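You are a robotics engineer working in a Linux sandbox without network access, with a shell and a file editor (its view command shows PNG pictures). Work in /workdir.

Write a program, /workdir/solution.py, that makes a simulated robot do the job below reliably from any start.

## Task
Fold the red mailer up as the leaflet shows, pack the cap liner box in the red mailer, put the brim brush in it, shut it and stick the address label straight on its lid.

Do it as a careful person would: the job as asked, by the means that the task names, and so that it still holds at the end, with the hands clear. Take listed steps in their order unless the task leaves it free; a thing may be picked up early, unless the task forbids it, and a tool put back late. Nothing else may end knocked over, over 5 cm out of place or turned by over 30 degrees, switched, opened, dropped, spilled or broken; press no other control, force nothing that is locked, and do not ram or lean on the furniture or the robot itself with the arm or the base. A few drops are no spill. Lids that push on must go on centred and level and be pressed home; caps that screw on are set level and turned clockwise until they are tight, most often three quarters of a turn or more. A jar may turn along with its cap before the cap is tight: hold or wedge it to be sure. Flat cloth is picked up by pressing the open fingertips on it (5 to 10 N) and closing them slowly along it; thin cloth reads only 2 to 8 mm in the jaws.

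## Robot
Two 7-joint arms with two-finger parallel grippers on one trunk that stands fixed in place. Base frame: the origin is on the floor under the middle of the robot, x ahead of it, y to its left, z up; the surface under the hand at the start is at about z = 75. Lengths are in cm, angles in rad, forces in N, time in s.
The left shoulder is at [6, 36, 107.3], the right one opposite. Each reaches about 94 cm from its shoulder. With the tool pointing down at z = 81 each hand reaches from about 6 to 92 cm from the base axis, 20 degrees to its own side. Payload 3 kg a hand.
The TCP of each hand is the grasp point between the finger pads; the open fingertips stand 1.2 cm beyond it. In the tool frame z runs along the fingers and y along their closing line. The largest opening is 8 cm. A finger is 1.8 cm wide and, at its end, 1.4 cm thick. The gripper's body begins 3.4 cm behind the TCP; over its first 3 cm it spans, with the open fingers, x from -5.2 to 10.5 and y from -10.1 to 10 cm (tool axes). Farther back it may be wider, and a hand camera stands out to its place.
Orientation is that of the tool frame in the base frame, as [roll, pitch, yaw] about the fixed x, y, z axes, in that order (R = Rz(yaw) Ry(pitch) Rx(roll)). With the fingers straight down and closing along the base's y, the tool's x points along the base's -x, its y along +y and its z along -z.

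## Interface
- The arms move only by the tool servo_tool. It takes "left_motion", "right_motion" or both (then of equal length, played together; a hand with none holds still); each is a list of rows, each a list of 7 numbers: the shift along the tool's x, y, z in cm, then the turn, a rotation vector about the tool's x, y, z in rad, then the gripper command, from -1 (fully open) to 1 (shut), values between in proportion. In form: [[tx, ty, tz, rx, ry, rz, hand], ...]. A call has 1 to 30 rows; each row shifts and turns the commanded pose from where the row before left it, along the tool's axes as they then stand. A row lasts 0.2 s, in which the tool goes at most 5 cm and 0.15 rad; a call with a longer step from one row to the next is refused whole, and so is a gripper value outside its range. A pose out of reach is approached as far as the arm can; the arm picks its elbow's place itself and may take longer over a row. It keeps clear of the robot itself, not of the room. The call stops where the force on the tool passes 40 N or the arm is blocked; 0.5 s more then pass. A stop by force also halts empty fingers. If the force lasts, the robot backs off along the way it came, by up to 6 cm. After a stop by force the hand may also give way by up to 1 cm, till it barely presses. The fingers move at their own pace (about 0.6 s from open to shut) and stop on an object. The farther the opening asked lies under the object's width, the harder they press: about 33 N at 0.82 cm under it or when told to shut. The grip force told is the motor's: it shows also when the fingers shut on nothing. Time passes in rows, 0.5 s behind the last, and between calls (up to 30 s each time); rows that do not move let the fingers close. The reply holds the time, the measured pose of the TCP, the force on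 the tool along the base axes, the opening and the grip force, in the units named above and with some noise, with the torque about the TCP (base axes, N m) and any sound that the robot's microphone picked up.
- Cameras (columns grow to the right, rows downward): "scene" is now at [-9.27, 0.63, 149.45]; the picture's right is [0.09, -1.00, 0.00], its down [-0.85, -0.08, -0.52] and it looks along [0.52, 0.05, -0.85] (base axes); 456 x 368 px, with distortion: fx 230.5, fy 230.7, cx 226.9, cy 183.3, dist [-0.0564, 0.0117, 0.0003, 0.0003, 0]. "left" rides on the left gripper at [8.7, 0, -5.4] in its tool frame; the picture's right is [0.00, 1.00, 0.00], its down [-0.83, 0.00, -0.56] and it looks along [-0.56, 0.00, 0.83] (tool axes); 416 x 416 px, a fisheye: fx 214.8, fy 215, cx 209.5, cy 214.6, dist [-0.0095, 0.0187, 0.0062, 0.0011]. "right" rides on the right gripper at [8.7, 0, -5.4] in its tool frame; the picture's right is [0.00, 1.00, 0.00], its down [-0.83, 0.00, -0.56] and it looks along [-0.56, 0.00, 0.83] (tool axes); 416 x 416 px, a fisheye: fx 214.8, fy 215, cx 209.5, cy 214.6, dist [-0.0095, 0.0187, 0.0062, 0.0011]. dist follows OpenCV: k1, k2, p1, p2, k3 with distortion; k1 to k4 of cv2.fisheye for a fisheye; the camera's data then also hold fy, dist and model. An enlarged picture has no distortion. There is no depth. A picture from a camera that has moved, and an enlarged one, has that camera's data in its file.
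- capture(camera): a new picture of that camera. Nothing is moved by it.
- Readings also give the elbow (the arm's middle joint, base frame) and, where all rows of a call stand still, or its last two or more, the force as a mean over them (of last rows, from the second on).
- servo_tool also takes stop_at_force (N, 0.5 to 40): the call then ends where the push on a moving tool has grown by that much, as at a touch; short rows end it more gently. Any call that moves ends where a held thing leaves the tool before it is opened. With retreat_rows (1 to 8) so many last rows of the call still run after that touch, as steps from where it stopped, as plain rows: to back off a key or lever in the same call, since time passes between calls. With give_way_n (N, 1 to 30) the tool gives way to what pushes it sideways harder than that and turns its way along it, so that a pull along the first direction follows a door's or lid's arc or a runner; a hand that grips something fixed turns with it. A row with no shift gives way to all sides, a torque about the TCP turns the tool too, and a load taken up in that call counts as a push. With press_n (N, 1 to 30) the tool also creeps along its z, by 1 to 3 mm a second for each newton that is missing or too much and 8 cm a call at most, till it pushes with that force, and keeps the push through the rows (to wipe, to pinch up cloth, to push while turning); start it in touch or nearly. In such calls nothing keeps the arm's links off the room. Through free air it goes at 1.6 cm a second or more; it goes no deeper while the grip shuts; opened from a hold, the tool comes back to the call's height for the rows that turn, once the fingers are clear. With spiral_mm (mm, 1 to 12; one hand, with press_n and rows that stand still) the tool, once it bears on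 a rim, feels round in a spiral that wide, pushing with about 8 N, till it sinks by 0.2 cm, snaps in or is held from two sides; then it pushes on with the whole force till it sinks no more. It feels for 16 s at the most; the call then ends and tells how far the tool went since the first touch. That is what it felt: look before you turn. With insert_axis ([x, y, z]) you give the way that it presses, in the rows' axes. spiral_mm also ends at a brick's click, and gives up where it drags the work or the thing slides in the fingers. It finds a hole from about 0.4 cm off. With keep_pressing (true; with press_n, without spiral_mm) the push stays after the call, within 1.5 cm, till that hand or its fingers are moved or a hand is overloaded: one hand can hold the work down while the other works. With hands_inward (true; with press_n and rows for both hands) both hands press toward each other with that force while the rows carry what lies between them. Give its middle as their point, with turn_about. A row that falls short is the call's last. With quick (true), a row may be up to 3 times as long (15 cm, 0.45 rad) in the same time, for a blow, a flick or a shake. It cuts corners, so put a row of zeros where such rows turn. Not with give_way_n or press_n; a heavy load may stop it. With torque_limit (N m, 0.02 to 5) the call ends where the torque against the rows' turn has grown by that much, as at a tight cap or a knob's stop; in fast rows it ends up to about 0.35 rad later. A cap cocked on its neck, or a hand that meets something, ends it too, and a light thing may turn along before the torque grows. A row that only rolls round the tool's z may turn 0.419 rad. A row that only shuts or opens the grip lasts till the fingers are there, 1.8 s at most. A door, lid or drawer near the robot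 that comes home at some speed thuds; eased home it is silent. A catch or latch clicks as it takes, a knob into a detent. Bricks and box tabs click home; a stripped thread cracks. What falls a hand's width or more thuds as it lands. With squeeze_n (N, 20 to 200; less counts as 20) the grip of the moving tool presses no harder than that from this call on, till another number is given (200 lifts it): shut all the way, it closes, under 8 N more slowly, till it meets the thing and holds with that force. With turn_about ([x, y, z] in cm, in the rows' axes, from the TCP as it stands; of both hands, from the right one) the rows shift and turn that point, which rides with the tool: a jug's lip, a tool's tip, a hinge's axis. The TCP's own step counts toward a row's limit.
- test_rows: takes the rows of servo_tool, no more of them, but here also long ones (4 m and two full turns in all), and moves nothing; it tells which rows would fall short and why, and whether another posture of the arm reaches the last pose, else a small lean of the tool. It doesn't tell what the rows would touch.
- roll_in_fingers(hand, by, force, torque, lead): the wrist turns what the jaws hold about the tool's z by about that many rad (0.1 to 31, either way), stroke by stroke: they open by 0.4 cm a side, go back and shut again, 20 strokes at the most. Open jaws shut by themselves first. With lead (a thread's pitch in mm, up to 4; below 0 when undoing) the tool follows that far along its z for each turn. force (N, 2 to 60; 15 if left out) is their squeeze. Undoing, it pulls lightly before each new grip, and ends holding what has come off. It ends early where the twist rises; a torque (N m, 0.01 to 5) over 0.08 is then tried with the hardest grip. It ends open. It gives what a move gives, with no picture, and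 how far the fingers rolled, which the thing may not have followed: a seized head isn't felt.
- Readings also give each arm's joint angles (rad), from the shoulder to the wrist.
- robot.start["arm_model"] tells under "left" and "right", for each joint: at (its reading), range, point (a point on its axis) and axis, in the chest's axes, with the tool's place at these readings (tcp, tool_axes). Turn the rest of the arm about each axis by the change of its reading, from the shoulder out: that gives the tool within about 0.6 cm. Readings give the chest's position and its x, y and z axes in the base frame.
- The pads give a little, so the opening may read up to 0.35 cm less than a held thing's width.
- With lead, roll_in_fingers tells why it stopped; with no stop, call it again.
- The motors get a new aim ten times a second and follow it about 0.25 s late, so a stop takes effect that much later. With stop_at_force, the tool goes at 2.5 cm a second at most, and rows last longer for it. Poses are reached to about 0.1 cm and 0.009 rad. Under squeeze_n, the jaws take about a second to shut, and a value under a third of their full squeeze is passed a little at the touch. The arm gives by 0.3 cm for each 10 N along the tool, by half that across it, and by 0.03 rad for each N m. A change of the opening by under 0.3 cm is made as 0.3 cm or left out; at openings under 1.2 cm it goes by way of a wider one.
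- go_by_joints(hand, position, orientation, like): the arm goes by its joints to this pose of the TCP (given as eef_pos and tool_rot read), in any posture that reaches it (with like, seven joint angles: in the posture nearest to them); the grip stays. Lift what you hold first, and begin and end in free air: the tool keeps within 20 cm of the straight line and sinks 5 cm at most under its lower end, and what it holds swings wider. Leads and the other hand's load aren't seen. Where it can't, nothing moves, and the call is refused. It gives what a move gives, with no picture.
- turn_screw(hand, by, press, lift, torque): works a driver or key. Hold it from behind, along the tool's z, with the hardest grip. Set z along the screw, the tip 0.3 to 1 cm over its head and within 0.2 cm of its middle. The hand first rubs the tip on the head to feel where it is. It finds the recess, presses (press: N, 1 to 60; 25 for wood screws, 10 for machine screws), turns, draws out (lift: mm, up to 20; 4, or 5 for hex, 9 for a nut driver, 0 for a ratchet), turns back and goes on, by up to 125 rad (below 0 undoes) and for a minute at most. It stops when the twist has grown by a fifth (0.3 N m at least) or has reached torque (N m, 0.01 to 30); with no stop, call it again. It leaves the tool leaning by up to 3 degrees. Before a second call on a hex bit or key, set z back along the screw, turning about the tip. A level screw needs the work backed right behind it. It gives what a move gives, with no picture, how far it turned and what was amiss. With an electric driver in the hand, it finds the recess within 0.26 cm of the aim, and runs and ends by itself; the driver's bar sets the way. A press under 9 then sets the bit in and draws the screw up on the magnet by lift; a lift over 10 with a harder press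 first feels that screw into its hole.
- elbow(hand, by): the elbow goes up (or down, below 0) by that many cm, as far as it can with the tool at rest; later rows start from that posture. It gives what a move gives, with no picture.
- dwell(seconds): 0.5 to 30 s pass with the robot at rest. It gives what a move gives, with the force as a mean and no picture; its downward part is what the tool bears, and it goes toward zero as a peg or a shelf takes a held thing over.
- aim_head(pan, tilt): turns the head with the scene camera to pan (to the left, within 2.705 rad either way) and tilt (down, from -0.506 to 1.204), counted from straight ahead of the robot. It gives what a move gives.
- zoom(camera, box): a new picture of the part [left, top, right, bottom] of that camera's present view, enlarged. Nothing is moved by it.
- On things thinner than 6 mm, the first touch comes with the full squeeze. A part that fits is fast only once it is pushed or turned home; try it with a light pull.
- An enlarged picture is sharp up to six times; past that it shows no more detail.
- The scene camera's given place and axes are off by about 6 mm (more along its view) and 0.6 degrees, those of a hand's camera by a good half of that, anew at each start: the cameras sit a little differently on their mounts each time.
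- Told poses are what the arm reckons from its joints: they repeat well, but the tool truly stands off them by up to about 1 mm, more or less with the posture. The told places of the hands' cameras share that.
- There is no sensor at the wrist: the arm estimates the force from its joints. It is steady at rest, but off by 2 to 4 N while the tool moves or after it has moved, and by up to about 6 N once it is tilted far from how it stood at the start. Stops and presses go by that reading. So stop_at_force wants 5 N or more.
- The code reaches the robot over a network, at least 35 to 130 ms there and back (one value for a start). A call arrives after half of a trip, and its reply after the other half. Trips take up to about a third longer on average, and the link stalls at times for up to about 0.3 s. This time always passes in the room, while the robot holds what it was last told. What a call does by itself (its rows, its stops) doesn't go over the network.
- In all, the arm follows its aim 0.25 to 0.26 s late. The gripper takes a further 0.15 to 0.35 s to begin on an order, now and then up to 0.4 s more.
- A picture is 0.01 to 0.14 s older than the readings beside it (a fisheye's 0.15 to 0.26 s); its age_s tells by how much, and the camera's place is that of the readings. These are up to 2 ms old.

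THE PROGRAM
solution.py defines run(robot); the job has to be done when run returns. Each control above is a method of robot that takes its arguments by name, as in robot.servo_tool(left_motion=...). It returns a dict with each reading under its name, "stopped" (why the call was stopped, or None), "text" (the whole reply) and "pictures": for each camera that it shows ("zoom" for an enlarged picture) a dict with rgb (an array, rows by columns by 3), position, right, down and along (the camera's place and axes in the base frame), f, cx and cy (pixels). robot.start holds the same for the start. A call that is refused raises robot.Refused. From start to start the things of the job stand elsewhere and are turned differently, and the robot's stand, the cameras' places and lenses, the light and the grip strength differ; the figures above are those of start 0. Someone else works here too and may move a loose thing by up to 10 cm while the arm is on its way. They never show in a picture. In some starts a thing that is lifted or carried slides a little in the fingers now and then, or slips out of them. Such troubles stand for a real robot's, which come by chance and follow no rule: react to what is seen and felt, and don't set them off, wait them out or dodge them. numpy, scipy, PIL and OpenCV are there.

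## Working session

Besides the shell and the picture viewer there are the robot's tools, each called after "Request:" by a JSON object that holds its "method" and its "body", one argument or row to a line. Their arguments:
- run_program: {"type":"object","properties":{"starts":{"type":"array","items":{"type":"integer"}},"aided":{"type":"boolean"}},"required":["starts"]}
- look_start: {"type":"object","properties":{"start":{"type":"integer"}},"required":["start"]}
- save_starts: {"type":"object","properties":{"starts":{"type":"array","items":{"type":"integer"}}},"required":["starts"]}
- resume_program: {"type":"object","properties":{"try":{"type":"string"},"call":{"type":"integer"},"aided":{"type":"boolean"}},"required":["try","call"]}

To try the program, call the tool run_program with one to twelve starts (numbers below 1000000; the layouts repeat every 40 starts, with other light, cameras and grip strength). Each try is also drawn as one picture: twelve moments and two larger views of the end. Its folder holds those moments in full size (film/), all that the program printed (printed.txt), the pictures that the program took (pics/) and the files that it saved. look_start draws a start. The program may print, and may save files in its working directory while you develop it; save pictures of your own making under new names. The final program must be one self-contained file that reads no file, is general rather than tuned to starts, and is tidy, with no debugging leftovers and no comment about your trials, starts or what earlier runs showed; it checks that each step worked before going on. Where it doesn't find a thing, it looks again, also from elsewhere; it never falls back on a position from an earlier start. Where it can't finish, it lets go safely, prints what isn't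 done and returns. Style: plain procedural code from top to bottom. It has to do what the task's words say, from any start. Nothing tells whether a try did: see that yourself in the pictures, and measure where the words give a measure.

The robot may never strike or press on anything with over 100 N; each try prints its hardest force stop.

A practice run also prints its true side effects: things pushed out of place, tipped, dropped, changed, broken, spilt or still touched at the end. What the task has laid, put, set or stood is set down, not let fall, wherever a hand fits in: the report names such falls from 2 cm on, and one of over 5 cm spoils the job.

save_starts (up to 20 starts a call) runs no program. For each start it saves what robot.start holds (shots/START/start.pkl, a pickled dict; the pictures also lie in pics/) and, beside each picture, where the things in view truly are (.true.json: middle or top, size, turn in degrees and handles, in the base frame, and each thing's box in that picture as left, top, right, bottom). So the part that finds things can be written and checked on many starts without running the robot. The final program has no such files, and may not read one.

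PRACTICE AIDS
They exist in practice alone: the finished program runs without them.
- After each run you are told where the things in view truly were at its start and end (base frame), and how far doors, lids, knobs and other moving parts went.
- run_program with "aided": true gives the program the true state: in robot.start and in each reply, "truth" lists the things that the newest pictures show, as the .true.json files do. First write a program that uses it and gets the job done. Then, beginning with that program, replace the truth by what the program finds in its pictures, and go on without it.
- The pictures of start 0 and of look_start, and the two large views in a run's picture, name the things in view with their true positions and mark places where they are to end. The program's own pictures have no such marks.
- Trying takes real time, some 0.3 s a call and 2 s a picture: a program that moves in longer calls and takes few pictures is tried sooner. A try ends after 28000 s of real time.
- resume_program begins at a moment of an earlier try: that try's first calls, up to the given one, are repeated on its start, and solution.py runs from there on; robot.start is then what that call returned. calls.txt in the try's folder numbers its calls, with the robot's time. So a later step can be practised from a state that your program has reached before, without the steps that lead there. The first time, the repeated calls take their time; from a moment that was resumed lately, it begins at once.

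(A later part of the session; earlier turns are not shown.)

Request:
{"method": "run_program", "body": {
  "starts": [272,273,274,275,276,277,278,279,280,281,282,283]
}}

```text
start 272: the program ran to its end; ended at 758 s after 492 calls; force stops 0; side effects: none; picture: runs/123_start272/film.png
truly, at the start (base frame, cm): red mailer middle [57.0, 14.2, 75.1], turned -156.0 degrees; cap liner box middle [56.9, -22.0, 76.6], turned -72.0 degrees; red mailer inside top [57.2, 13.8, 75.3], turned -156.0 degrees; brim brush middle [49.8, -24.3, 76.7], turned -72.0 degrees; address label middle [67.4, -18.7, 83.3], turned -72.0 degrees; red mailer front wall middle [53.8, 21.4, 75.1], turned to 0.0 degrees (shut 90.0, open 0.0); red mailer back wall middle [60.3, 6.9, 75.1], turned to -0.0 degrees (shut 90.0, open 0.0); red mailer right outer wall middle [46.7, 9.5, 75.1], turned to -0.0 degrees (shut 90.0, open 0.0); red mailer right front ear middle [44.6, 17.1, 75.1], turned to -0.0 degrees (shut 90.0, open 0.0); red mailer right back ear middle [51.0, 2.9, 75.1], turned to 0.0 degrees (shut 90.0, open 0.0); red mailer right wall top middle [43.6, 8.1, 75.1], turned to -0.0 degrees (shut 90.0, open 0.0); red mailer left outer wall middle [67.4, 18.9, 75.1], turned to -0.0 degrees (shut 90.0, open 0.0); red mailer left front ear middle [63.1, 25.4, 75.1], turned to -0.0 degrees (shut 90.0, open 0.0); red mailer left back ear middle [69.5, 11.2, 75.1], turned to 0.0 degrees (shut 90.0, open 0.0); red mailer right inner wall middle [40.6, 6.7, 75.1], turned to -0.0 degrees (shut 90.0, open 0.0); red mailer lid middle [63.5, -0.2, 75.1], turned to -0.0 degrees (shut 90.0, open 0.0)
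truly, at the end (base frame, cm): address label middle [50.9, 9.9, 81.2], turned -88.0 degrees; red mailer left wall top middle [50.7, 20.5, 81.3], turned to 90.3 degrees (shut 90.0, open 0.0); red mailer right wall top middle [51.2, 4.4, 81.2], turned to 94.6 degrees (shut 90.0, open 0.0); red mailer left outer wall middle [50.7, 20.8, 78.2], turned to 89.5 degrees (shut 90.0, open 0.0); red mailer right front ear middle [48.4, 4.4, 78.1], turned to 89.4 degrees (shut 90.0, open 0.0); red mailer left lid wing middle [50.9, 19.7, 78.8], turned to 89.6 degrees (shut 90.0, open 0.0); red mailer right outer wall middle [51.2, 4.1, 78.2], turned to 89.6 degrees (shut 90.0, open 0.0); red mailer left inner wall middle [50.7, 20.1, 78.3], turned to 89.0 degrees (shut 90.0, open 0.0); red mailer right lid wing middle [51.3, 5.3, 78.8], turned to 90.5 degrees (shut 90.0, open 0.0); red mailer right inner wall middle [51.2, 4.8, 78.2], turned to 84.7 degrees (shut 90.0, open 0.0); red mailer lid middle [51.0, 12.5, 81.0], turned to 91.5 degrees (shut 90.0, open 0.0); red mailer front wall middle [46.0, 12.3, 78.2], turned to 89.3 degrees (shut 90.0, open 0.0); red mailer tuck flap middle [46.3, 12.3, 78.1], turned to 88.1 degrees (shut 90.0, open 0.0); red mailer back wall middle [55.8, 12.6, 78.2], turned to 91.1 degrees (shut 90.0, open 0.0); parcel board middle [62.2, -20.4, 75.4], turned -72.0 degrees; label feeder middle [71.3, -17.4, 79.5], turned -72.0 degrees
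truly, parts that move: red mailer front wall turns from 90 (shut) to 0 (open) degrees: 0 at the start, 0 to 146.9 on the way, 89.3 at the end; red mailer back wall turns from 90 (shut) to 0 (open) degrees: -0 at the start, -0.2 to 153.7 on the way, 91.1 at the end; red mailer right outer wall turns from 90 (shut) to 0 (open) degrees: -0 at the start, -0.6 to 90.4 on the way, 89.6 at the end; red mailer right front ear turns from 90 (shut) to 0 (open) degrees: -0 at the start, -23.9 to 152.3 on the way, 89.4 at the end; red mailer right back ear turns from 90 (shut) to 0 (open) degrees: 0 at the start, -45.9 to 146.8 on the way, 89.4 at the end; red mailer right wall top turns from 90 (shut) to 0 (open) degrees: -0 at the start, -0.3 to 98.8 on the way, 94.6 at the end; red mailer left outer wall turns from 90 (shut) to 0 (open) degrees: -0 at the start, -0 to 90.4 on the way, 89.5 at the end; red mailer left front ear turns from 90 (shut) to 0 (open) degrees: -0 at the start, -23.9 to 151.7 on the way, 89.4 at the end
The mailer is folded, packed, shut and labelled.

start 273: the program ran to its end; ended at 690 s after 435 calls; force stops 0; side effects: none; picture: runs/123_start273/film.png
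truly, at the start (base frame, cm): red mailer middle [63.9, 7.2, 75.1], turned -70.0 degrees; cap liner box middle [68.6, -24.7, 76.6], turned -94.0 degrees; red mailer inside top [64.3, 7.3, 75.3], turned -70.0 degrees; brim brush middle [61.2, -24.3, 76.7], turned -94.0 degrees; address label middle [79.7, -25.5, 83.3], turned -94.0 degrees; red mailer left outer wall middle [60.0, 17.9, 75.1], turned to -0.0 degrees (shut 90.0, open 0.0); red mailer left front ear middle [53.1, 14.0, 75.1], turned to -0.0 degrees (shut 90.0, open 0.0); red mailer front wall middle [56.5, 4.4, 75.1], turned to 0.0 degrees (shut 90.0, open 0.0); red mailer left wall top middle [58.8, 21.0, 75.1], turned to -0.0 degrees (shut 90.0, open 0.0); red mailer left back ear middle [67.8, 19.4, 75.1], turned to 0.0 degrees (shut 90.0, open 0.0); red mailer left inner wall middle [57.7, 24.1, 75.1], turned to -0.0 degrees (shut 90.0, open 0.0); red mailer back wall middle [71.4, 9.9, 75.1], turned to -0.0 degrees (shut 90.0, open 0.0); red mailer right front ear middle [60.1, -5.0, 75.1], turned to -0.0 degrees (shut 90.0, open 0.0); red mailer right outer wall middle [67.8, -3.5, 75.1], turned to -0.0 degrees (shut 90.0, open 0.0); red mailer left lid wing middle [75.4, 21.4, 75.1], turned to 0.0 degrees (shut 90.0, open 0.0); red mailer lid middle [78.7, 12.6, 75.1], turned to -0.0 degrees (shut 90.0, open 0.0)
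truly, at the end (base frame, cm): red mailer middle [56.9, 13.1, 75.1], turned -79.0 degrees; address label middle [57.4, 10.5, 81.2], turned -79.0 degrees; red mailer left wall top middle [55.3, 21.0, 81.3], turned to 87.8 degrees (shut 90.0, open 0.0); red mailer right wall top middle [58.4, 5.2, 81.2], turned to 94.6 degrees (shut 90.0, open 0.0); red mailer left outer wall middle [55.2, 21.3, 78.2], turned to 89.5 degrees (shut 90.0, open 0.0); red mailer left lid wing middle [55.6, 20.2, 78.8], turned to 90.0 degrees (shut 90.0, open 0.0); red mailer right outer wall middle [58.5, 4.9, 78.2], turned to 89.6 degrees (shut 90.0, open 0.0); red mailer left inner wall middle [55.4, 20.6, 78.3], turned to 91.5 degrees (shut 90.0, open 0.0); red mailer right lid wing middle [58.4, 6.1, 78.8], turned to 91.4 degrees (shut 90.0, open 0.0); red mailer right inner wall middle [58.3, 5.6, 78.2], turned to 84.7 degrees (shut 90.0, open 0.0); red mailer lid middle [56.9, 13.1, 81.0], turned to 91.5 degrees (shut 90.0, open 0.0); red mailer front wall middle [52.0, 12.1, 78.2], turned to 89.2 degrees (shut 90.0, open 0.0); red mailer tuck flap middle [52.3, 12.2, 78.1], turned to 88.1 degrees (shut 90.0, open 0.0); red mailer back wall middle [61.6, 14.0, 78.2], turned to 91.2 degrees (shut 90.0, open 0.0); parcel board middle [74.1, -25.1, 75.4], turned -94.0 degrees; label feeder middle [83.7, -25.7, 79.5], turned -94.0 degrees
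truly, parts that move: red mailer left outer wall turns from 90 (shut) to 0 (open) degrees: -0 at the start, -0 to 90.4 on the way, 89.5 at the end; red mailer left front ear turns from 90 (shut) to 0 (open) degrees: -0 at the start, -18.1 to 152 on the way, 89.4 at the end; red mailer front wall turns from 90 (shut) to 0 (open) degrees: 0 at the start, 0 to 144.7 on the way, 89.2 at the end; red mailer left wall top turns from 90 (shut) to 0 (open) degrees: -0 at the start, -0 to 96.3 on the way, 87.8 at the end; red mailer left back ear turns from 90 (shut) to 0 (open) degrees: 0 at the start, -35.9 to 148.5 on the way, 89.4 at the end; red mailer left inner wall turns from 90 (shut) to 0 (open) degrees: -0 at the start, -0 to 108.5 on the way, 91.5 at the end; red mailer back wall turns from 90 (shut) to 0 (open) degrees: -0 at the start, -0 to 150.9 on the way, 91.2 at the end; red mailer right front ear turns from 90 (shut) to 0 (open) degrees: -0 at the start, -18.1 to 152.5 on the way, 89.4 at the end
The mailer is folded, packed, shut and labelled.

start 274: the program ran to its end; ended at 722 s after 455 calls; force stops 0; side effects: none; picture: runs/123_start274/film.png
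truly, at the start (base frame, cm): red mailer middle [62.6, 24.1, 75.1], turned -105.0 degrees; cap liner box middle [65.5, -11.7, 76.6], turned -85.0 degrees; red mailer inside top [62.9, 24.0, 75.3], turned -105.0 degrees; brim brush middle [58.0, -12.3, 76.7], turned -85.0 degrees; address label middle [76.5, -10.7, 83.3], turned -85.0 degrees; parcel board middle [71.0, -11.2, 75.4], turned -85.0 degrees; red mailer right front ear middle [52.4, 16.4, 75.1], turned to -0.0 degrees (shut 90.0, open 0.0); red mailer front wall middle [54.9, 26.2, 75.1], turned to 0.0 degrees (shut 90.0, open 0.0); label feeder middle [80.5, -10.3, 79.5], turned -85.0 degrees; red mailer right outer wall middle [59.6, 13.1, 75.1], turned to -0.0 degrees (shut 90.0, open 0.0); red mailer right inner wall middle [57.9, 6.7, 75.1], turned to -0.0 degrees (shut 90.0, open 0.0); red mailer right wall top middle [58.7, 9.9, 75.1], turned to -0.0 degrees (shut 90.0, open 0.0); red mailer left front ear middle [57.6, 35.9, 75.1], turned to -0.0 degrees (shut 90.0, open 0.0); red mailer left outer wall middle [65.5, 35.2, 75.1], turned to -0.0 degrees (shut 90.0, open 0.0); red mailer right back ear middle [67.5, 12.4, 75.1], turned to 0.0 degrees (shut 90.0, open 0.0); cap brush middle [80.9, -32.8, 76.6], turned -62.0 degrees
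truly, at the end (base frame, cm): address label middle [57.3, 20.4, 81.2], turned -86.0 degrees; red mailer left wall top middle [56.8, 31.2, 81.3], turned to 84.6 degrees (shut 90.0, open 0.0); red mailer right wall top middle [57.7, 15.2, 81.3], turned to 81.3 degrees (shut 90.0, open 0.0); red mailer left outer wall middle [56.8, 31.6, 78.2], turned to 89.6 degrees (shut 90.0, open 0.0); red mailer right front ear middle [54.9, 15.1, 78.1], turned to 89.4 degrees (shut 90.0, open 0.0); red mailer right outer wall middle [57.7, 14.9, 78.2], turned to 89.6 degrees (shut 90.0, open 0.0); red mailer left inner wall middle [56.8, 30.9, 78.3], turned to 94.7 degrees (shut 90.0, open 0.0); red mailer right lid wing middle [57.8, 16.1, 78.8], turned to 90.9 degrees (shut 90.0, open 0.0); red mailer right inner wall middle [57.7, 15.6, 78.4], turned to 98.0 degrees (shut 90.0, open 0.0); red mailer lid middle [57.3, 23.2, 81.0], turned to 91.5 degrees (shut 90.0, open 0.0); red mailer front wall middle [52.3, 23.0, 78.2], turned to 89.3 degrees (shut 90.0, open 0.0); red mailer tuck flap middle [52.6, 23.0, 78.1], turned to 88.1 degrees (shut 90.0, open 0.0); red mailer back wall middle [62.1, 23.5, 78.2], turned to 91.1 degrees (shut 90.0, open 0.0); parcel board middle [71.0, -11.2, 75.4], turned -85.0 degrees; label feeder middle [80.6, -10.3, 79.5], turned -85.0 degrees; box lid middle [86.3, 60.8, 85.0], turned -88.0 degrees
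truly, parts that move: red mailer right front ear turns from 90 (shut) to 0 (open) degrees: -0 at the start, -24.3 to 149.4 on the way, 89.4 at the end; red mailer front wall turns from 90 (shut) to 0 (open) degrees: 0 at the start, 0 to 147.1 on the way, 89.3 at the end; red mailer right outer wall turns from 90 (shut) to 0 (open) degrees: -0 at the start, -0.8 to 90.4 on the way, 89.6 at the end; red mailer right inner wall turns from 90 (shut) to 0 (open) degrees: -0 at the start, -0 to 109.9 on the way, 98 at the end; red mailer right wall top turns from 90 (shut) to 0 (open) degrees: -0 at the start, -0.3 to 98.4 on the way, 81.3 at the end; red mailer left front ear turns from 90 (shut) to 0 (open) degrees: -0 at the start, -24.3 to 151.5 on the way, 89.4 at the end; red mailer left outer wall turns from 90 (shut) to 0 (open) degrees: -0 at the start, -0.7 to 90.4 on the way, 89.6 at the end; red mailer right back ear turns from 90 (shut) to 0 (open) degrees: 0 at the start, -40.3 to 145.1 on the way, 89.4 at the end
The mailer is folded, packed, shut and labelled.

start 275: the program ran to its end; ended at 822 s after 502 calls; force stops 0; side effects: none; picture: runs/123_start275/film.png
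truly, at the start (base frame, cm): red mailer middle [62.6, 17.8, 75.1], turned -126.0 degrees; cap liner box middle [57.7, -15.9, 76.6], turned -89.0 degrees; red mailer inside top [63.0, 17.6, 75.3], turned -126.0 degrees; brim brush middle [50.2, -15.9, 76.7], turned -89.0 degrees; address label middle [68.7, -15.8, 83.3], turned -89.0 degrees; parcel board middle [63.1, -15.8, 75.4], turned -89.0 degrees; label feeder middle [72.7, -15.7, 79.5], turned -89.0 degrees; red mailer front wall middle [56.2, 22.4, 75.1], turned to 0.0 degrees (shut 90.0, open 0.0); red mailer right front ear middle [50.4, 14.1, 75.1], turned to -0.0 degrees (shut 90.0, open 0.0); red mailer left front ear middle [62.2, 30.6, 75.1], turned to -0.0 degrees (shut 90.0, open 0.0); red mailer right outer wall middle [56.0, 8.6, 75.1], turned to -0.0 degrees (shut 90.0, open 0.0); red mailer left outer wall middle [69.3, 27.1, 75.1], turned to -0.0 degrees (shut 90.0, open 0.0); red mailer right inner wall middle [52.1, 3.1, 75.1], turned to -0.0 degrees (shut 90.0, open 0.0); red mailer right wall top middle [54.0, 5.8, 75.1], turned to -0.0 degrees (shut 90.0, open 0.0); red mailer left wall top middle [71.2, 29.8, 75.1], turned to -0.0 degrees (shut 90.0, open 0.0); red mailer back wall middle [69.1, 13.2, 75.1], turned to -0.0 degrees (shut 90.0, open 0.0)
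truly, at the end (base frame, cm): address label middle [53.1, 15.4, 81.2], turned -91.0 degrees; red mailer left wall top middle [52.8, 26.4, 81.3], turned to 85.3 degrees (shut 90.0, open 0.0); red mailer right wall top middle [52.8, 10.3, 81.2], turned to 94.8 degrees (shut 90.0, open 0.0); red mailer right front ear middle [50.0, 10.3, 78.1], turned to 89.4 degrees (shut 90.0, open 0.0); red mailer right outer wall middle [52.8, 10.0, 78.2], turned to 89.6 degrees (shut 90.0, open 0.0); red mailer left outer wall middle [52.8, 26.7, 78.2], turned to 89.6 degrees (shut 90.0, open 0.0); red mailer right lid wing middle [53.0, 11.2, 78.8], turned to 91.2 degrees (shut 90.0, open 0.0); red mailer left inner wall middle [52.8, 26.0, 78.3], turned to 94.0 degrees (shut 90.0, open 0.0); red mailer right inner wall middle [52.8, 10.7, 78.2], turned to 84.5 degrees (shut 90.0, open 0.0); red mailer lid middle [52.8, 18.3, 81.0], turned to 91.5 degrees (shut 90.0, open 0.0); red mailer front wall middle [47.9, 18.4, 78.2], turned to 89.3 degrees (shut 90.0, open 0.0); red mailer tuck flap middle [48.2, 18.4, 78.1], turned to 88.1 degrees (shut 90.0, open 0.0); red mailer back wall middle [57.6, 18.3, 78.2], turned to 91.1 degrees (shut 90.0, open 0.0); parcel board middle [63.2, -15.8, 75.4], turned -89.0 degrees; label feeder middle [72.8, -15.7, 79.5], turned -89.0 degrees; box lid middle [81.3, 50.8, 85.0], turned -88.0 degrees
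truly, parts that move: red mailer front wall turns from 90 (shut) to 0 (open) degrees: 0 at the start, 0 to 147 on the way, 89.3 at the end; red mailer right front ear turns from 90 (shut) to 0 (open) degrees: -0 at the start, -24.1 to 151.5 on the way, 89.4 at the end; red mailer left front ear turns from 90 (shut) to 0 (open) degrees: -0 at the start, -24.1 to 148.2 on the way, 89.4 at the end; red mailer right outer wall turns from 90 (shut) to 0 (open) degrees: -0 at the start, -0.4 to 90.4 on the way, 89.6 at the end; red mailer left outer wall turns from 90 (shut) to 0 (open) degrees: -0 at the start, -0 to 90.4 on the way, 89.6 at the end; red mailer right inner wall turns from 90 (shut) to 0 (open) degrees: -0 at the start, -0 to 109.6 on the way, 84.5 at the end; red mailer right wall top turns from 90 (shut) to 0 (open) degrees: -0 at the start, -0.2 to 98.3 on the way, 94.8 at the end; red mailer left wall top turns from 90 (shut) to 0 (open) degrees: -0 at the start, -0 to 96.7 on the way, 85.3 at the end
Setback in trying to put the brim brush in: the brush has been moved.
The mailer is folded, packed, shut and labelled.

start 276: the program ran to its end; ended at 782 s after 514 calls; force stops 1, the hardest at 40 N; side effects: none; picture: runs/123_start276/film.png
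truly, at the start (base frame, cm): red mailer middle [56.3, 17.3, 75.1], turned -58.0 degrees; cap liner box middle [69.4, -17.5, 76.6], turned 90.0 degrees; red mailer inside top [56.6, 17.5, 75.3], turned -58.0 degrees; brim brush middle [76.9, -17.5, 76.7], turned 90.0 degrees; address label middle [58.3, -17.6, 83.3], turned 90.0 degrees; red mailer left front ear middle [44.3, 21.8, 75.1], turned to -0.0 degrees (shut 90.0, open 0.0); red mailer left outer wall middle [50.3, 27.0, 75.1], turned to -0.0 degrees (shut 90.0, open 0.0); red mailer left wall top middle [48.5, 29.9, 75.1], turned to -0.0 degrees (shut 90.0, open 0.0); red mailer left inner wall middle [46.8, 32.7, 75.1], turned to -0.0 degrees (shut 90.0, open 0.0); label feeder middle [54.3, -17.6, 79.5], turned 90.0 degrees; red mailer front wall middle [49.5, 13.1, 75.1], turned to 0.0 degrees (shut 90.0, open 0.0); red mailer left back ear middle [57.6, 30.0, 75.1], turned to 0.0 degrees (shut 90.0, open 0.0); red mailer back wall middle [63.1, 21.4, 75.1], turned to -0.0 degrees (shut 90.0, open 0.0); parcel board middle [63.9, -17.6, 75.4], turned 90.0 degrees; red mailer left lid wing middle [64.7, 33.5, 75.1], turned to 0.0 degrees (shut 90.0, open 0.0); cap brush middle [75.9, -37.8, 76.6], turned -62.0 degrees
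truly, at the end (base frame, cm): address label middle [51.0, 18.6, 81.2], turned -109.0 degrees; red mailer right wall top middle [49.8, 13.2, 81.2], turned to 94.9 degrees (shut 90.0, open 0.0); red mailer left wall top middle [55.0, 28.4, 81.3], turned to 89.6 degrees (shut 90.0, open 0.0); red mailer right outer wall middle [49.7, 12.9, 78.2], turned to 89.6 degrees (shut 90.0, open 0.0); red mailer right lid wing middle [50.2, 14.0, 78.8], turned to 91.9 degrees (shut 90.0, open 0.0); red mailer right inner wall middle [49.9, 13.6, 78.2], turned to 84.5 degrees (shut 90.0, open 0.0); red mailer left outer wall middle [55.2, 28.7, 78.2], turned to 89.5 degrees (shut 90.0, open 0.0); red mailer left inner wall middle [54.9, 28.0, 78.3], turned to 89.7 degrees (shut 90.0, open 0.0); red mailer lid middle [52.5, 20.8, 81.0], turned to 91.5 degrees (shut 90.0, open 0.0); red mailer front wall middle [47.8, 22.4, 78.2], turned to 89.2 degrees (shut 90.0, open 0.0); red mailer tuck flap middle [48.0, 22.3, 78.1], turned to 88.1 degrees (shut 90.0, open 0.0); red mailer back wall middle [57.0, 19.2, 78.2], turned to 91.2 degrees (shut 90.0, open 0.0); label feeder middle [55.0, -16.1, 79.5], turned 88.0 degrees; box lid middle [81.3, 55.8, 85.0], turned -88.0 degrees; baseball cap middle [82.2, 56.4, 79.9], its own corners [[67.3, 63.0, 76.5], [68.3, 48.0, 76.3], [89.3, 48.8, 76.5], [95.0, 65.7, 81.2]], 68% lying open; baseball cap middle [81.9, 56.4, 79.6], its own corners [[68.3, 63.6, 75.6], [68.9, 48.2, 75.6], [89.7, 50.3, 76.4], [89.8, 63.9, 76.6]], 70% lying open
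truly, parts that move: red mailer left front ear turns from 90 (shut) to 0 (open) degrees: -0 at the start, -24 to 154.2 on the way, 89.4 at the end; red mailer left outer wall turns from 90 (shut) to 0 (open) degrees: -0 at the start, -1.2 to 90.4 on the way, 89.5 at the end; red mailer left wall top turns from 90 (shut) to 0 (open) degrees: -0 at the start, -0 to 97.1 on the way, 89.6 at the end; red mailer left inner wall turns from 90 (shut) to 0 (open) degrees: -0 at the start, -0 to 109 on the way, 89.7 at the end; red mailer front wall turns from 90 (shut) to 0 (open) degrees: 0 at the start, 0 to 147 on the way, 89.2 at the end; red mailer left back ear turns from 90 (shut) to 0 (open) degrees: 0 at the start, -44.5 to 146.7 on the way, 89.4 at the end; red mailer back wall turns from 90 (shut) to 0 (open) degrees: -0 at the start, -0 to 153.3 on the way, 91.2 at the end; red mailer left lid wing turns from 90 (shut) to 0 (open) degrees: 0 at the start, -0.2 to 155.7 on the way, 90.2 at the end
Setback in trying to fold the right ears in: stopped in row 3 (right hand): the arm was blocked (forearm on something outside); the commanded pose is now the measured one.
The mailer is folded, packed, shut and labelled.

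start 277: the program ran to its end; ended at 758 s after 492 calls; force stops 0; side effects: none; picture: runs/123_start277/film.png
truly, at the start (base frame, cm): red mailer middle [56.9, 17.1, 75.1], turned -136.0 degrees; cap liner box middle [57.5, -15.7, 76.6], turned -101.0 degrees; red mailer inside top [57.2, 16.8, 75.3], turned -136.0 degrees; brim brush middle [50.1, -14.3, 76.7], turned -101.0 degrees; address label middle [68.3, -17.7, 83.3], turned -101.0 degrees; label feeder middle [72.3, -18.5, 79.5], turned -101.0 degrees; parcel board middle [62.9, -16.7, 75.4], turned -101.0 degrees; red mailer front wall middle [51.4, 22.8, 75.1], turned to 0.0 degrees (shut 90.0, open 0.0); cap brush middle [70.9, -37.8, 76.6], turned -62.0 degrees; red mailer left front ear middle [58.7, 29.8, 75.1], turned to -0.0 degrees (shut 90.0, open 0.0); red mailer right lid wing middle [61.1, -0.7, 75.1], turned to 0.0 degrees (shut 90.0, open 0.0); red mailer left outer wall middle [65.1, 25.1, 75.1], turned to -0.0 degrees (shut 90.0, open 0.0); red mailer right front ear middle [44.2, 15.6, 75.1], turned to -0.0 degrees (shut 90.0, open 0.0); red mailer tuck flap middle [73.1, 0.5, 75.1], turned to -0.0 degrees (shut 90.0, open 0.0); red mailer left wall top middle [67.5, 27.4, 75.1], turned to -0.0 degrees (shut 90.0, open 0.0); red mailer right outer wall middle [48.7, 9.2, 75.1], turned to -0.0 degrees (shut 90.0, open 0.0)
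truly, at the end (base frame, cm): red mailer middle [51.4, 20.7, 75.2], turned -89.0 degrees; address label middle [51.4, 18.2, 81.2], turned -89.0 degrees; red mailer left wall top middle [51.3, 28.7, 81.3], turned to 90.4 degrees (shut 90.0, open 0.0); red mailer right wall top middle [51.4, 12.7, 81.2], turned to 94.8 degrees (shut 90.0, open 0.0); red mailer right front ear middle [48.6, 12.7, 78.1], turned to 89.4 degrees (shut 90.0, open 0.0); red mailer left outer wall middle [51.3, 29.1, 78.2], turned to 89.5 degrees (shut 90.0, open 0.0); red mailer right outer wall middle [51.4, 12.4, 78.2], turned to 89.6 degrees (shut 90.0, open 0.0); red mailer left lid wing middle [51.4, 27.9, 78.8], turned to 91.0 degrees (shut 90.0, open 0.0); red mailer right lid wing middle [51.6, 13.6, 78.8], turned to 91.4 degrees (shut 90.0, open 0.0); red mailer left inner wall middle [51.3, 28.3, 78.3], turned to 88.9 degrees (shut 90.0, open 0.0); red mailer right inner wall middle [51.4, 13.1, 78.2], turned to 84.5 degrees (shut 90.0, open 0.0); red mailer lid middle [51.4, 20.7, 81.0], turned to 91.5 degrees (shut 90.0, open 0.0); red mailer front wall middle [46.4, 20.6, 78.2], turned to 89.2 degrees (shut 90.0, open 0.0); red mailer tuck flap middle [46.7, 20.6, 78.1], turned to 88.1 degrees (shut 90.0, open 0.0); red mailer back wall middle [56.2, 20.8, 78.2], turned to 91.2 degrees (shut 90.0, open 0.0); parcel board middle [62.9, -16.7, 75.4], turned -101.0 degrees
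truly, parts that move: red mailer front wall turns from 90 (shut) to 0 (open) degrees: 0 at the start, 0 to 146.9 on the way, 89.2 at the end; red mailer left front ear turns from 90 (shut) to 0 (open) degrees: -0 at the start, -23.9 to 151 on the way, 89.4 at the end; red mailer right lid wing turns from 90 (shut) to 0 (open) degrees: 0 at the start, 0 to 157.6 on the way, 91.4 at the end; red mailer left outer wall turns from 90 (shut) to 0 (open) degrees: -0 at the start, -0 to 90.4 on the way, 89.5 at the end; red mailer right front ear turns from 90 (shut) to 0 (open) degrees: -0 at the start, -23.9 to 149 on the way, 89.4 at the end; red mailer tuck flap turns from 90 (shut) to 0 (open) degrees: -0 at the start, -1.9 to 115.5 on the way, 88.1 at the end; red mailer left wall top turns from 90 (shut) to 0 (open) degrees: -0 at the start, -0 to 95.2 on the way, 90.4 at the end; red mailer right outer wall turns from 90 (shut) to 0 (open) degrees: -0 at the start, -0.8 to 90.4 on the way, 89.6 at the end
The mailer is folded, packed, shut and labelled.

start 278: the program ran to its end; ended at 753 s after 481 calls; force stops 0; side effects: none; picture: runs/123_start278/film.png
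truly, at the start (base frame, cm): red mailer middle [59.4, 13.7, 75.1], turned -111.0 degrees; cap liner box middle [55.9, -19.1, 76.6], turned -92.0 degrees; red mailer inside top [59.8, 13.6, 75.3], turned -111.0 degrees; brim brush middle [48.4, -18.8, 76.7], turned -92.0 degrees; address label middle [66.9, -19.4, 83.3], turned -92.0 degrees; red mailer left back ear middle [70.3, 20.4, 75.1], turned to 0.0 degrees (shut 90.0, open 0.0); red mailer back wall middle [66.8, 10.9, 75.1], turned to -0.0 degrees (shut 90.0, open 0.0); red mailer left outer wall middle [63.5, 24.4, 75.1], turned to -0.0 degrees (shut 90.0, open 0.0); red mailer left wall top middle [64.7, 27.5, 75.1], turned to -0.0 degrees (shut 90.0, open 0.0); red mailer left lid wing middle [77.4, 16.9, 75.1], turned to 0.0 degrees (shut 90.0, open 0.0); red mailer lid middle [74.1, 8.1, 75.1], turned to -0.0 degrees (shut 90.0, open 0.0); red mailer left inner wall middle [65.9, 30.6, 75.1], turned to -0.0 degrees (shut 90.0, open 0.0); red mailer left front ear middle [55.7, 26.0, 75.1], turned to -0.0 degrees (shut 90.0, open 0.0); red mailer front wall middle [52.0, 16.5, 75.1], turned to 0.0 degrees (shut 90.0, open 0.0); red mailer right back ear middle [63.1, 1.5, 75.1], turned to 0.0 degrees (shut 90.0, open 0.0); label feeder middle [71.0, -19.5, 79.5], turned -92.0 degrees
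truly, at the end (base frame, cm): address label middle [50.7, 13.1, 81.2], turned -89.0 degrees; red mailer left wall top middle [50.6, 23.8, 81.3], turned to 89.9 degrees (shut 90.0, open 0.0); red mailer right wall top middle [50.8, 7.7, 81.3], turned to 88.9 degrees (shut 90.0, open 0.0); red mailer right front ear middle [48.0, 7.7, 78.1], turned to 89.4 degrees (shut 90.0, open 0.0); red mailer left outer wall middle [50.6, 24.1, 78.2], turned to 89.5 degrees (shut 90.0, open 0.0); red mailer right outer wall middle [50.8, 7.4, 78.2], turned to 89.5 degrees (shut 90.0, open 0.0); red mailer right lid wing middle [51.0, 8.6, 78.8], turned to 90.9 degrees (shut 90.0, open 0.0); red mailer left inner wall middle [50.6, 23.4, 78.3], turned to 89.4 degrees (shut 90.0, open 0.0); red mailer right inner wall middle [50.8, 8.1, 78.3], turned to 90.4 degrees (shut 90.0, open 0.0); red mailer lid middle [50.8, 15.8, 81.0], turned to 91.5 degrees (shut 90.0, open 0.0); red mailer front wall middle [45.8, 15.7, 78.2], turned to 89.4 degrees (shut 90.0, open 0.0); red mailer tuck flap middle [46.1, 15.7, 78.1], turned to 88.1 degrees (shut 90.0, open 0.0); red mailer back wall middle [55.6, 15.8, 78.2], turned to 91.0 degrees (shut 90.0, open 0.0); parcel board middle [61.5, -19.2, 75.4], turned -92.0 degrees; label feeder middle [71.1, -19.5, 79.5], turned -92.0 degrees; box lid middle [76.3, 55.8, 85.0], turned -88.0 degrees
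truly, parts that move: red mailer left back ear turns from 90 (shut) to 0 (open) degrees: 0 at the start, -45.9 to 147.4 on the way, 89.4 at the end; red mailer back wall turns from 90 (shut) to 0 (open) degrees: -0 at the start, -0 to 153.7 on the way, 91 at the end; red mailer left outer wall turns from 90 (shut) to 0 (open) degrees: -0 at the start, -0 to 90.4 on the way, 89.5 at the end; red mailer left wall top turns from 90 (shut) to 0 (open) degrees: -0 at the start, -0 to 97.3 on the way, 89.9 at the end; red mailer left lid wing turns from 90 (shut) to 0 (open) degrees: 0 at the start, 0 to 156.4 on the way, 90.7 at the end; red mailer lid turns from 90 (shut) to 0 (open) degrees: -0 at the start, -75.8 to 91.5 on the way, 91.5 at the end; red mailer left inner wall turns from 90 (shut) to 0 (open) degrees: -0 at the start, -0 to 111.2 on the way, 89.4 at the end; red mailer left front ear turns from 90 (shut) to 0 (open) degrees: -0 at the start, -18.6 to 156 on the way, 89.4 at the end
The mailer is folded, packed, shut and labelled.

start 279: the program ran to its end; ended at 822 s after 504 calls; force stops 0; side effects: none; picture: runs/123_start279/film.png
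truly, at the start (base frame, cm): red mailer middle [53.1, 14.1, 75.1], turned -105.0 degrees; cap liner box middle [44.9, -22.3, 76.6], turned 178.0 degrees; red mailer inside top [53.5, 14.0, 75.3], turned -105.0 degrees; brim brush middle [45.2, -14.8, 76.7], turned 178.0 degrees; address label middle [44.6, -33.4, 83.3], turned 178.0 degrees; label feeder middle [44.5, -37.4, 79.5], turned 178.0 degrees; parcel board middle [44.8, -27.8, 75.4], turned 178.0 degrees; red mailer back wall middle [60.8, 12.0, 75.1], turned to -0.0 degrees (shut 90.0, open 0.0); red mailer left back ear middle [63.3, 21.8, 75.1], turned to 0.0 degrees (shut 90.0, open 0.0); red mailer right back ear middle [58.0, 2.3, 75.1], turned to 0.0 degrees (shut 90.0, open 0.0); red mailer lid middle [68.3, 10.0, 75.1], turned to -0.0 degrees (shut 90.0, open 0.0); red mailer left outer wall middle [56.1, 25.1, 75.1], turned to -0.0 degrees (shut 90.0, open 0.0); red mailer front wall middle [45.4, 16.1, 75.1], turned to 0.0 degrees (shut 90.0, open 0.0); red mailer right outer wall middle [50.1, 3.1, 75.1], turned to -0.0 degrees (shut 90.0, open 0.0); red mailer left lid wing middle [70.7, 19.1, 75.1], turned to 0.0 degrees (shut 90.0, open 0.0); red mailer right lid wing middle [65.8, 0.9, 75.1], turned to 0.0 degrees (shut 90.0, open 0.0)
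truly, at the end (base frame, cm): address label middle [50.6, 12.0, 81.2], turned -88.0 degrees; red mailer left wall top middle [50.5, 22.9, 81.3], turned to 90.2 degrees (shut 90.0, open 0.0); red mailer right wall top middle [50.8, 6.8, 81.2], turned to 94.8 degrees (shut 90.0, open 0.0); red mailer right front ear middle [48.0, 6.8, 78.1], turned to 89.4 degrees (shut 90.0, open 0.0); red mailer left outer wall middle [50.5, 23.2, 78.2], turned to 89.5 degrees (shut 90.0, open 0.0); red mailer right outer wall middle [50.8, 6.5, 78.2], turned to 89.6 degrees (shut 90.0, open 0.0); red mailer right lid wing middle [51.0, 7.7, 78.8], turned to 91.2 degrees (shut 90.0, open 0.0); red mailer left inner wall middle [50.5, 22.5, 78.3], turned to 89.1 degrees (shut 90.0, open 0.0); red mailer right inner wall middle [50.8, 7.2, 78.2], turned to 84.5 degrees (shut 90.0, open 0.0); red mailer lid middle [50.7, 14.8, 81.0], turned to 91.5 degrees (shut 90.0, open 0.0); red mailer front wall middle [45.7, 14.7, 78.2], turned to 89.2 degrees (shut 90.0, open 0.0); red mailer tuck flap middle [46.0, 14.8, 78.1], turned to 88.1 degrees (shut 90.0, open 0.0); red mailer back wall middle [55.5, 14.9, 78.2], turned to 91.2 degrees (shut 90.0, open 0.0); parcel board middle [44.8, -27.9, 75.4], turned 178.0 degrees; box lid middle [71.6, 50.9, 85.0], turned -88.0 degrees; baseball cap middle [72.5, 51.4, 79.9], its own corners [[57.7, 58.0, 76.5], [58.6, 43.1, 76.3], [79.6, 43.8, 76.5], [85.5, 60.7, 81.0]], 68% lying open
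truly, parts that move: red mailer back wall turns from 90 (shut) to 0 (open) degrees: -0 at the start, -0 to 153.7 on the way, 91.2 at the end; red mailer left back ear turns from 90 (shut) to 0 (open) degrees: 0 at the start, -45.8 to 149.1 on the way, 89.4 at the end; red mailer right back ear turns from 90 (shut) to 0 (open) degrees: 0 at the start, -45.8 to 147.4 on the way, 89.4 at the end; red mailer lid turns from 90 (shut) to 0 (open) degrees: -0 at the start, -76.6 to 91.5 on the way, 91.5 at the end; red mailer left outer wall turns from 90 (shut) to 0 (open) degrees: -0 at the start, -0 to 90.4 on the way, 89.5 at the end; red mailer front wall turns from 90 (shut) to 0 (open) degrees: 0 at the start, 0 to 147.1 on the way, 89.2 at the end; red mailer right outer wall turns from 90 (shut) to 0 (open) degrees: -0 at the start, -0.4 to 90.4 on the way, 89.6 at the end; red mailer left lid wing turns from 90 (shut) to 0 (open) degrees: 0 at the start, -0.1 to 158.3 on the way, 92 at the end
The mailer is folded, packed, shut and labelled.

start 280: the program ran to its end; ended at 797 s after 479 calls; force stops 0; side effects: none; picture: runs/123_start280/film.png
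truly, at the start (base frame, cm): red mailer middle [61.0, 16.4, 75.1], turned -125.0 degrees; cap liner box middle [55.3, -15.3, 76.6], turned -86.0 degrees; red mailer inside top [61.4, 16.2, 75.3], turned -125.0 degrees; brim brush middle [47.8, -15.8, 76.7], turned -86.0 degrees; address label middle [66.3, -14.6, 83.3], turned -86.0 degrees; red mailer left front ear middle [60.3, 29.2, 75.1], turned to -0.0 degrees (shut 90.0, open 0.0); label feeder middle [70.3, -14.4, 79.5], turned -86.0 degrees; red mailer left outer wall middle [67.5, 25.8, 75.1], turned to -0.0 degrees (shut 90.0, open 0.0); parcel board middle [60.8, -15.0, 75.4], turned -86.0 degrees; red mailer left wall top middle [69.4, 28.6, 75.1], turned to -0.0 degrees (shut 90.0, open 0.0); red mailer front wall middle [54.5, 20.9, 75.1], turned to 0.0 degrees (shut 90.0, open 0.0); red mailer left inner wall middle [71.3, 31.3, 75.1], turned to -0.0 degrees (shut 90.0, open 0.0); red mailer left back ear middle [73.2, 20.3, 75.1], turned to 0.0 degrees (shut 90.0, open 0.0); red mailer back wall middle [67.6, 11.9, 75.1], turned to -0.0 degrees (shut 90.0, open 0.0); red mailer right front ear middle [48.9, 12.5, 75.1], turned to -0.0 degrees (shut 90.0, open 0.0); box lid middle [76.3, 55.8, 85.0], turned -88.0 degrees
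truly, at the end (base frame, cm): address label middle [51.0, 16.6, 81.2], turned -89.0 degrees; red mailer left wall top middle [51.0, 27.4, 81.3], turned to 87.8 degrees (shut 90.0, open 0.0); red mailer right wall top middle [51.2, 11.3, 81.2], turned to 94.7 degrees (shut 90.0, open 0.0); red mailer left outer wall middle [51.0, 27.7, 78.2], turned to 89.5 degrees (shut 90.0, open 0.0); red mailer right front ear middle [48.4, 11.3, 78.1], turned to 89.4 degrees (shut 90.0, open 0.0); red mailer right outer wall middle [51.2, 11.0, 78.2], turned to 89.6 degrees (shut 90.0, open 0.0); red mailer left inner wall middle [51.0, 27.0, 78.3], turned to 91.5 degrees (shut 90.0, open 0.0); red mailer right lid wing middle [51.3, 12.2, 78.8], turned to 91.7 degrees (shut 90.0, open 0.0); red mailer right inner wall middle [51.2, 11.7, 78.2], turned to 84.6 degrees (shut 90.0, open 0.0); red mailer lid middle [51.1, 19.4, 81.0], turned to 91.5 degrees (shut 90.0, open 0.0); red mailer front wall middle [46.2, 19.3, 78.2], turned to 89.3 degrees (shut 90.0, open 0.0); red mailer tuck flap middle [46.5, 19.3, 78.1], turned to 88.1 degrees (shut 90.0, open 0.0); red mailer back wall middle [55.9, 19.4, 78.2], turned to 91.1 degrees (shut 90.0, open 0.0); parcel board middle [60.7, -15.0, 75.4], turned -86.0 degrees; label feeder middle [70.3, -14.4, 79.5], turned -86.0 degrees; box lid middle [76.3, 55.8, 85.0], turned -88.0 degrees
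truly, parts that move: red mailer left front ear turns from 90 (shut) to 0 (open) degrees: -0 at the start, -20.3 to 152.4 on the way, 89.4 at the end; red mailer left outer wall turns from 90 (shut) to 0 (open) degrees: -0 at the start, -0 to 90.4 on the way, 89.5 at the end; red mailer left wall top turns from 90 (shut) to 0 (open) degrees: -0 at the start, -0 to 97.6 on the way, 87.8 at the end; red mailer front wall turns from 90 (shut) to 0 (open) degrees: 0 at the start, 0 to 145.6 on the way, 89.3 at the end; red mailer left inner wall turns from 90 (shut) to 0 (open) degrees: -0 at the start, -0 to 107.2 on the way, 91.5 at the end; red mailer left back ear turns from 90 (shut) to 0 (open) degrees: 0 at the start, -44.7 to 148.7 on the way, 89.4 at the end; red mailer back wall turns from 90 (shut) to 0 (open) degrees: -0 at the start, -0 to 153.4 on the way, 91.1 at the end; red mailer right front ear turns from 90 (shut) to 0 (open) degrees: -0 at the start, -20.3 to 153 on the way, 89.4 at the end
The mailer is folded, packed, shut and labelled.

start 281: the program ran to its end; ended at 738 s after 460 calls; force stops 0; side effects: none; picture: runs/123_start281/film.png
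truly, at the start (base frame, cm): red mailer middle [60.9, 20.9, 75.1], turned -103.0 degrees; cap liner box middle [62.8, -11.9, 76.6], turned -74.0 degrees; red mailer inside top [61.3, 20.8, 75.3], turned -103.0 degrees; brim brush middle [55.6, -13.9, 76.7], turned -74.0 degrees; address label middle [73.4, -8.8, 83.3], turned -74.0 degrees; parcel board middle [68.1, -10.4, 75.4], turned -74.0 degrees; label feeder middle [77.3, -7.7, 79.5], turned -74.0 degrees; cap brush middle [75.9, -32.8, 76.6], turned -62.0 degrees; red mailer right inner wall middle [56.8, 3.3, 75.1], turned to -0.0 degrees (shut 90.0, open 0.0); red mailer front wall middle [53.2, 22.7, 75.1], turned to 0.0 degrees (shut 90.0, open 0.0); red mailer left front ear middle [55.6, 32.5, 75.1], turned to -0.0 degrees (shut 90.0, open 0.0); red mailer right wall top middle [57.5, 6.5, 75.1], turned to -0.0 degrees (shut 90.0, open 0.0); red mailer right back ear middle [66.2, 9.3, 75.1], turned to 0.0 degrees (shut 90.0, open 0.0); red mailer right lid wing middle [74.0, 8.1, 75.1], turned to 0.0 degrees (shut 90.0, open 0.0); red mailer right outer wall middle [58.3, 9.8, 75.1], turned to -0.0 degrees (shut 90.0, open 0.0); red mailer right front ear middle [51.0, 12.8, 75.1], turned to -0.0 degrees (shut 90.0, open 0.0)
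truly, at the end (base frame, cm): address label middle [51.6, 20.0, 81.2], turned -89.0 degrees; red mailer left wall top middle [51.7, 30.8, 81.3], turned to 90.1 degrees (shut 90.0, open 0.0); red mailer right wall top middle [51.8, 14.7, 81.2], turned to 94.5 degrees (shut 90.0, open 0.0); red mailer left outer wall middle [51.7, 31.1, 78.2], turned to 89.5 degrees (shut 90.0, open 0.0); red mailer right outer wall middle [51.8, 14.4, 78.2], turned to 89.6 degrees (shut 90.0, open 0.0); red mailer left lid wing middle [51.9, 29.9, 78.8], turned to 92.0 degrees (shut 90.0, open 0.0); red mailer right lid wing middle [52.0, 15.6, 78.8], turned to 91.0 degrees (shut 90.0, open 0.0); red mailer left inner wall middle [51.7, 30.4, 78.3], turned to 89.3 degrees (shut 90.0, open 0.0); red mailer right inner wall middle [51.8, 15.1, 78.2], turned to 84.8 degrees (shut 90.0, open 0.0); red mailer lid middle [51.8, 22.7, 81.0], turned to 91.5 degrees (shut 90.0, open 0.0); red mailer front wall middle [46.8, 22.7, 78.2], turned to 89.2 degrees (shut 90.0, open 0.0); red mailer tuck flap middle [47.1, 22.7, 78.1], turned to 88.1 degrees (shut 90.0, open 0.0); red mailer back wall middle [56.6, 22.8, 78.2], turned to 91.2 degrees (shut 90.0, open 0.0); parcel board middle [68.1, -10.3, 75.4], turned -74.0 degrees; label feeder middle [77.3, -7.7, 79.5], turned -74.0 degrees; box lid middle [81.3, 60.8, 85.0], turned -88.0 degrees
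truly, parts that move: red mailer right inner wall turns from 90 (shut) to 0 (open) degrees: -0 at the start, -0 to 110 on the way, 84.8 at the end; red mailer front wall turns from 90 (shut) to 0 (open) degrees: 0 at the start, 0 to 147.4 on the way, 89.2 at the end; red mailer left front ear turns from 90 (shut) to 0 (open) degrees: -0 at the start, -25.2 to 154.1 on the way, 89.4 at the end; red mailer right wall top turns from 90 (shut) to 0 (open) degrees: -0 at the start, -0.3 to 98.2 on the way, 94.5 at the end; red mailer right back ear turns from 90 (shut) to 0 (open) degrees: 0 at the start, -43.6 to 144.5 on the way, 89.4 at the end; red mailer right lid wing turns from 90 (shut) to 0 (open) degrees: 0 at the start, 0 to 157 on the way, 91 at the end; red mailer right outer wall turns from 90 (shut) to 0 (open) degrees: -0 at the start, -0.3 to 90.4 on the way, 89.6 at the end; red mailer right front ear turns from 90 (shut) to 0 (open) degrees: -0 at the start, -25.2 to 153 on the way, 89.4 at the end
The mailer is folded, packed, shut and labelled.

start 282: the program ran to its end; ended at 727 s after 457 calls; force stops 0; side effects: none; picture: runs/123_start282/film.png
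truly, at the start (base frame, cm): red mailer middle [63.2, 31.0, 75.1], turned -79.0 degrees; cap liner box middle [62.2, -3.2, 76.6], turned -84.0 degrees; red mailer inside top [63.6, 31.1, 75.3], turned -79.0 degrees; brim brush middle [54.8, -4.0, 76.7], turned -84.0 degrees; address label middle [73.2, -1.9, 83.3], turned -84.0 degrees; parcel board middle [67.7, -2.6, 75.4], turned -84.0 degrees; red mailer left front ear middle [53.6, 39.4, 75.1], turned to -0.0 degrees (shut 90.0, open 0.0); red mailer front wall middle [55.4, 29.4, 75.1], turned to 0.0 degrees (shut 90.0, open 0.0); red mailer left outer wall middle [61.0, 42.2, 75.1], turned to -0.0 degrees (shut 90.0, open 0.0); label feeder middle [77.2, -1.5, 79.5], turned -84.0 degrees; red mailer right inner wall middle [66.7, 13.3, 75.1], turned to -0.0 degrees (shut 90.0, open 0.0); red mailer left wall top middle [60.3, 45.5, 75.1], turned to -0.0 degrees (shut 90.0, open 0.0); red mailer right front ear middle [57.5, 19.5, 75.1], turned to -0.0 degrees (shut 90.0, open 0.0); red mailer left inner wall middle [59.6, 48.7, 75.1], turned to -0.0 degrees (shut 90.0, open 0.0); red mailer right wall top middle [66.1, 16.5, 75.1], turned to -0.0 degrees (shut 90.0, open 0.0); red mailer right outer wall middle [65.4, 19.8, 75.1], turned to -0.0 degrees (shut 90.0, open 0.0)
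truly, at the end (base frame, cm): address label middle [52.1, 28.4, 81.2], turned -89.0 degrees; red mailer left wall top middle [51.6, 39.0, 81.3], turned to 89.6 degrees (shut 90.0, open 0.0); red mailer right wall top middle [52.1, 23.0, 81.2], turned to 94.8 degrees (shut 90.0, open 0.0); red mailer left outer wall middle [51.6, 39.3, 78.2], turned to 89.5 degrees (shut 90.0, open 0.0); red mailer right outer wall middle [52.1, 22.6, 78.2], turned to 89.6 degrees (shut 90.0, open 0.0); red mailer left lid wing middle [51.8, 38.1, 78.8], turned to 91.6 degrees (shut 90.0, open 0.0); red mailer right lid wing middle [52.2, 23.8, 78.8], turned to 91.3 degrees (shut 90.0, open 0.0); red mailer left inner wall middle [51.6, 38.6, 78.3], turned to 89.8 degrees (shut 90.0, open 0.0); red mailer right inner wall middle [52.0, 23.3, 78.2], turned to 84.5 degrees (shut 90.0, open 0.0); red mailer lid middle [51.8, 31.0, 81.0], turned to 91.5 degrees (shut 90.0, open 0.0); red mailer front wall middle [46.9, 30.8, 78.2], turned to 89.2 degrees (shut 90.0, open 0.0); red mailer tuck flap middle [47.2, 30.8, 78.1], turned to 88.1 degrees (shut 90.0, open 0.0); red mailer back wall middle [56.6, 31.1, 78.2], turned to 91.3 degrees (shut 90.0, open 0.0); parcel board middle [67.7, -2.6, 75.4], turned -84.0 degrees; label feeder middle [77.2, -1.5, 79.5], turned -84.0 degrees; box lid middle [81.3, 65.8, 85.0], turned -88.0 degrees
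truly, parts that move: red mailer left front ear turns from 90 (shut) to 0 (open) degrees: -0 at the start, -24.1 to 154 on the way, 89.4 at the end; red mailer front wall turns from 90 (shut) to 0 (open) degrees: 0 at the start, 0 to 147 on the way, 89.2 at the end; red mailer left outer wall turns from 90 (shut) to 0 (open) degrees: -0 at the start, -0.2 to 90.4 on the way, 89.5 at the end; red mailer right inner wall turns from 90 (shut) to 0 (open) degrees: -0 at the start, -0 to 109.6 on the way, 84.5 at the end; red mailer left wall top turns from 90 (shut) to 0 (open) degrees: -0 at the start, -0 to 94.7 on the way, 89.6 at the end; red mailer right front ear turns from 90 (shut) to 0 (open) degrees: -0 at the start, -24.1 to 153.3 on the way, 89.4 at the end; red mailer left inner wall turns from 90 (shut) to 0 (open) degrees: -0 at the start, -0 to 108.3 on the way, 89.8 at the end; red mailer right wall top turns from 90 (shut) to 0 (open) degrees: -0 at the start, -0.2 to 98.4 on the way, 94.8 at the end
The mailer is folded, packed, shut and labelled.

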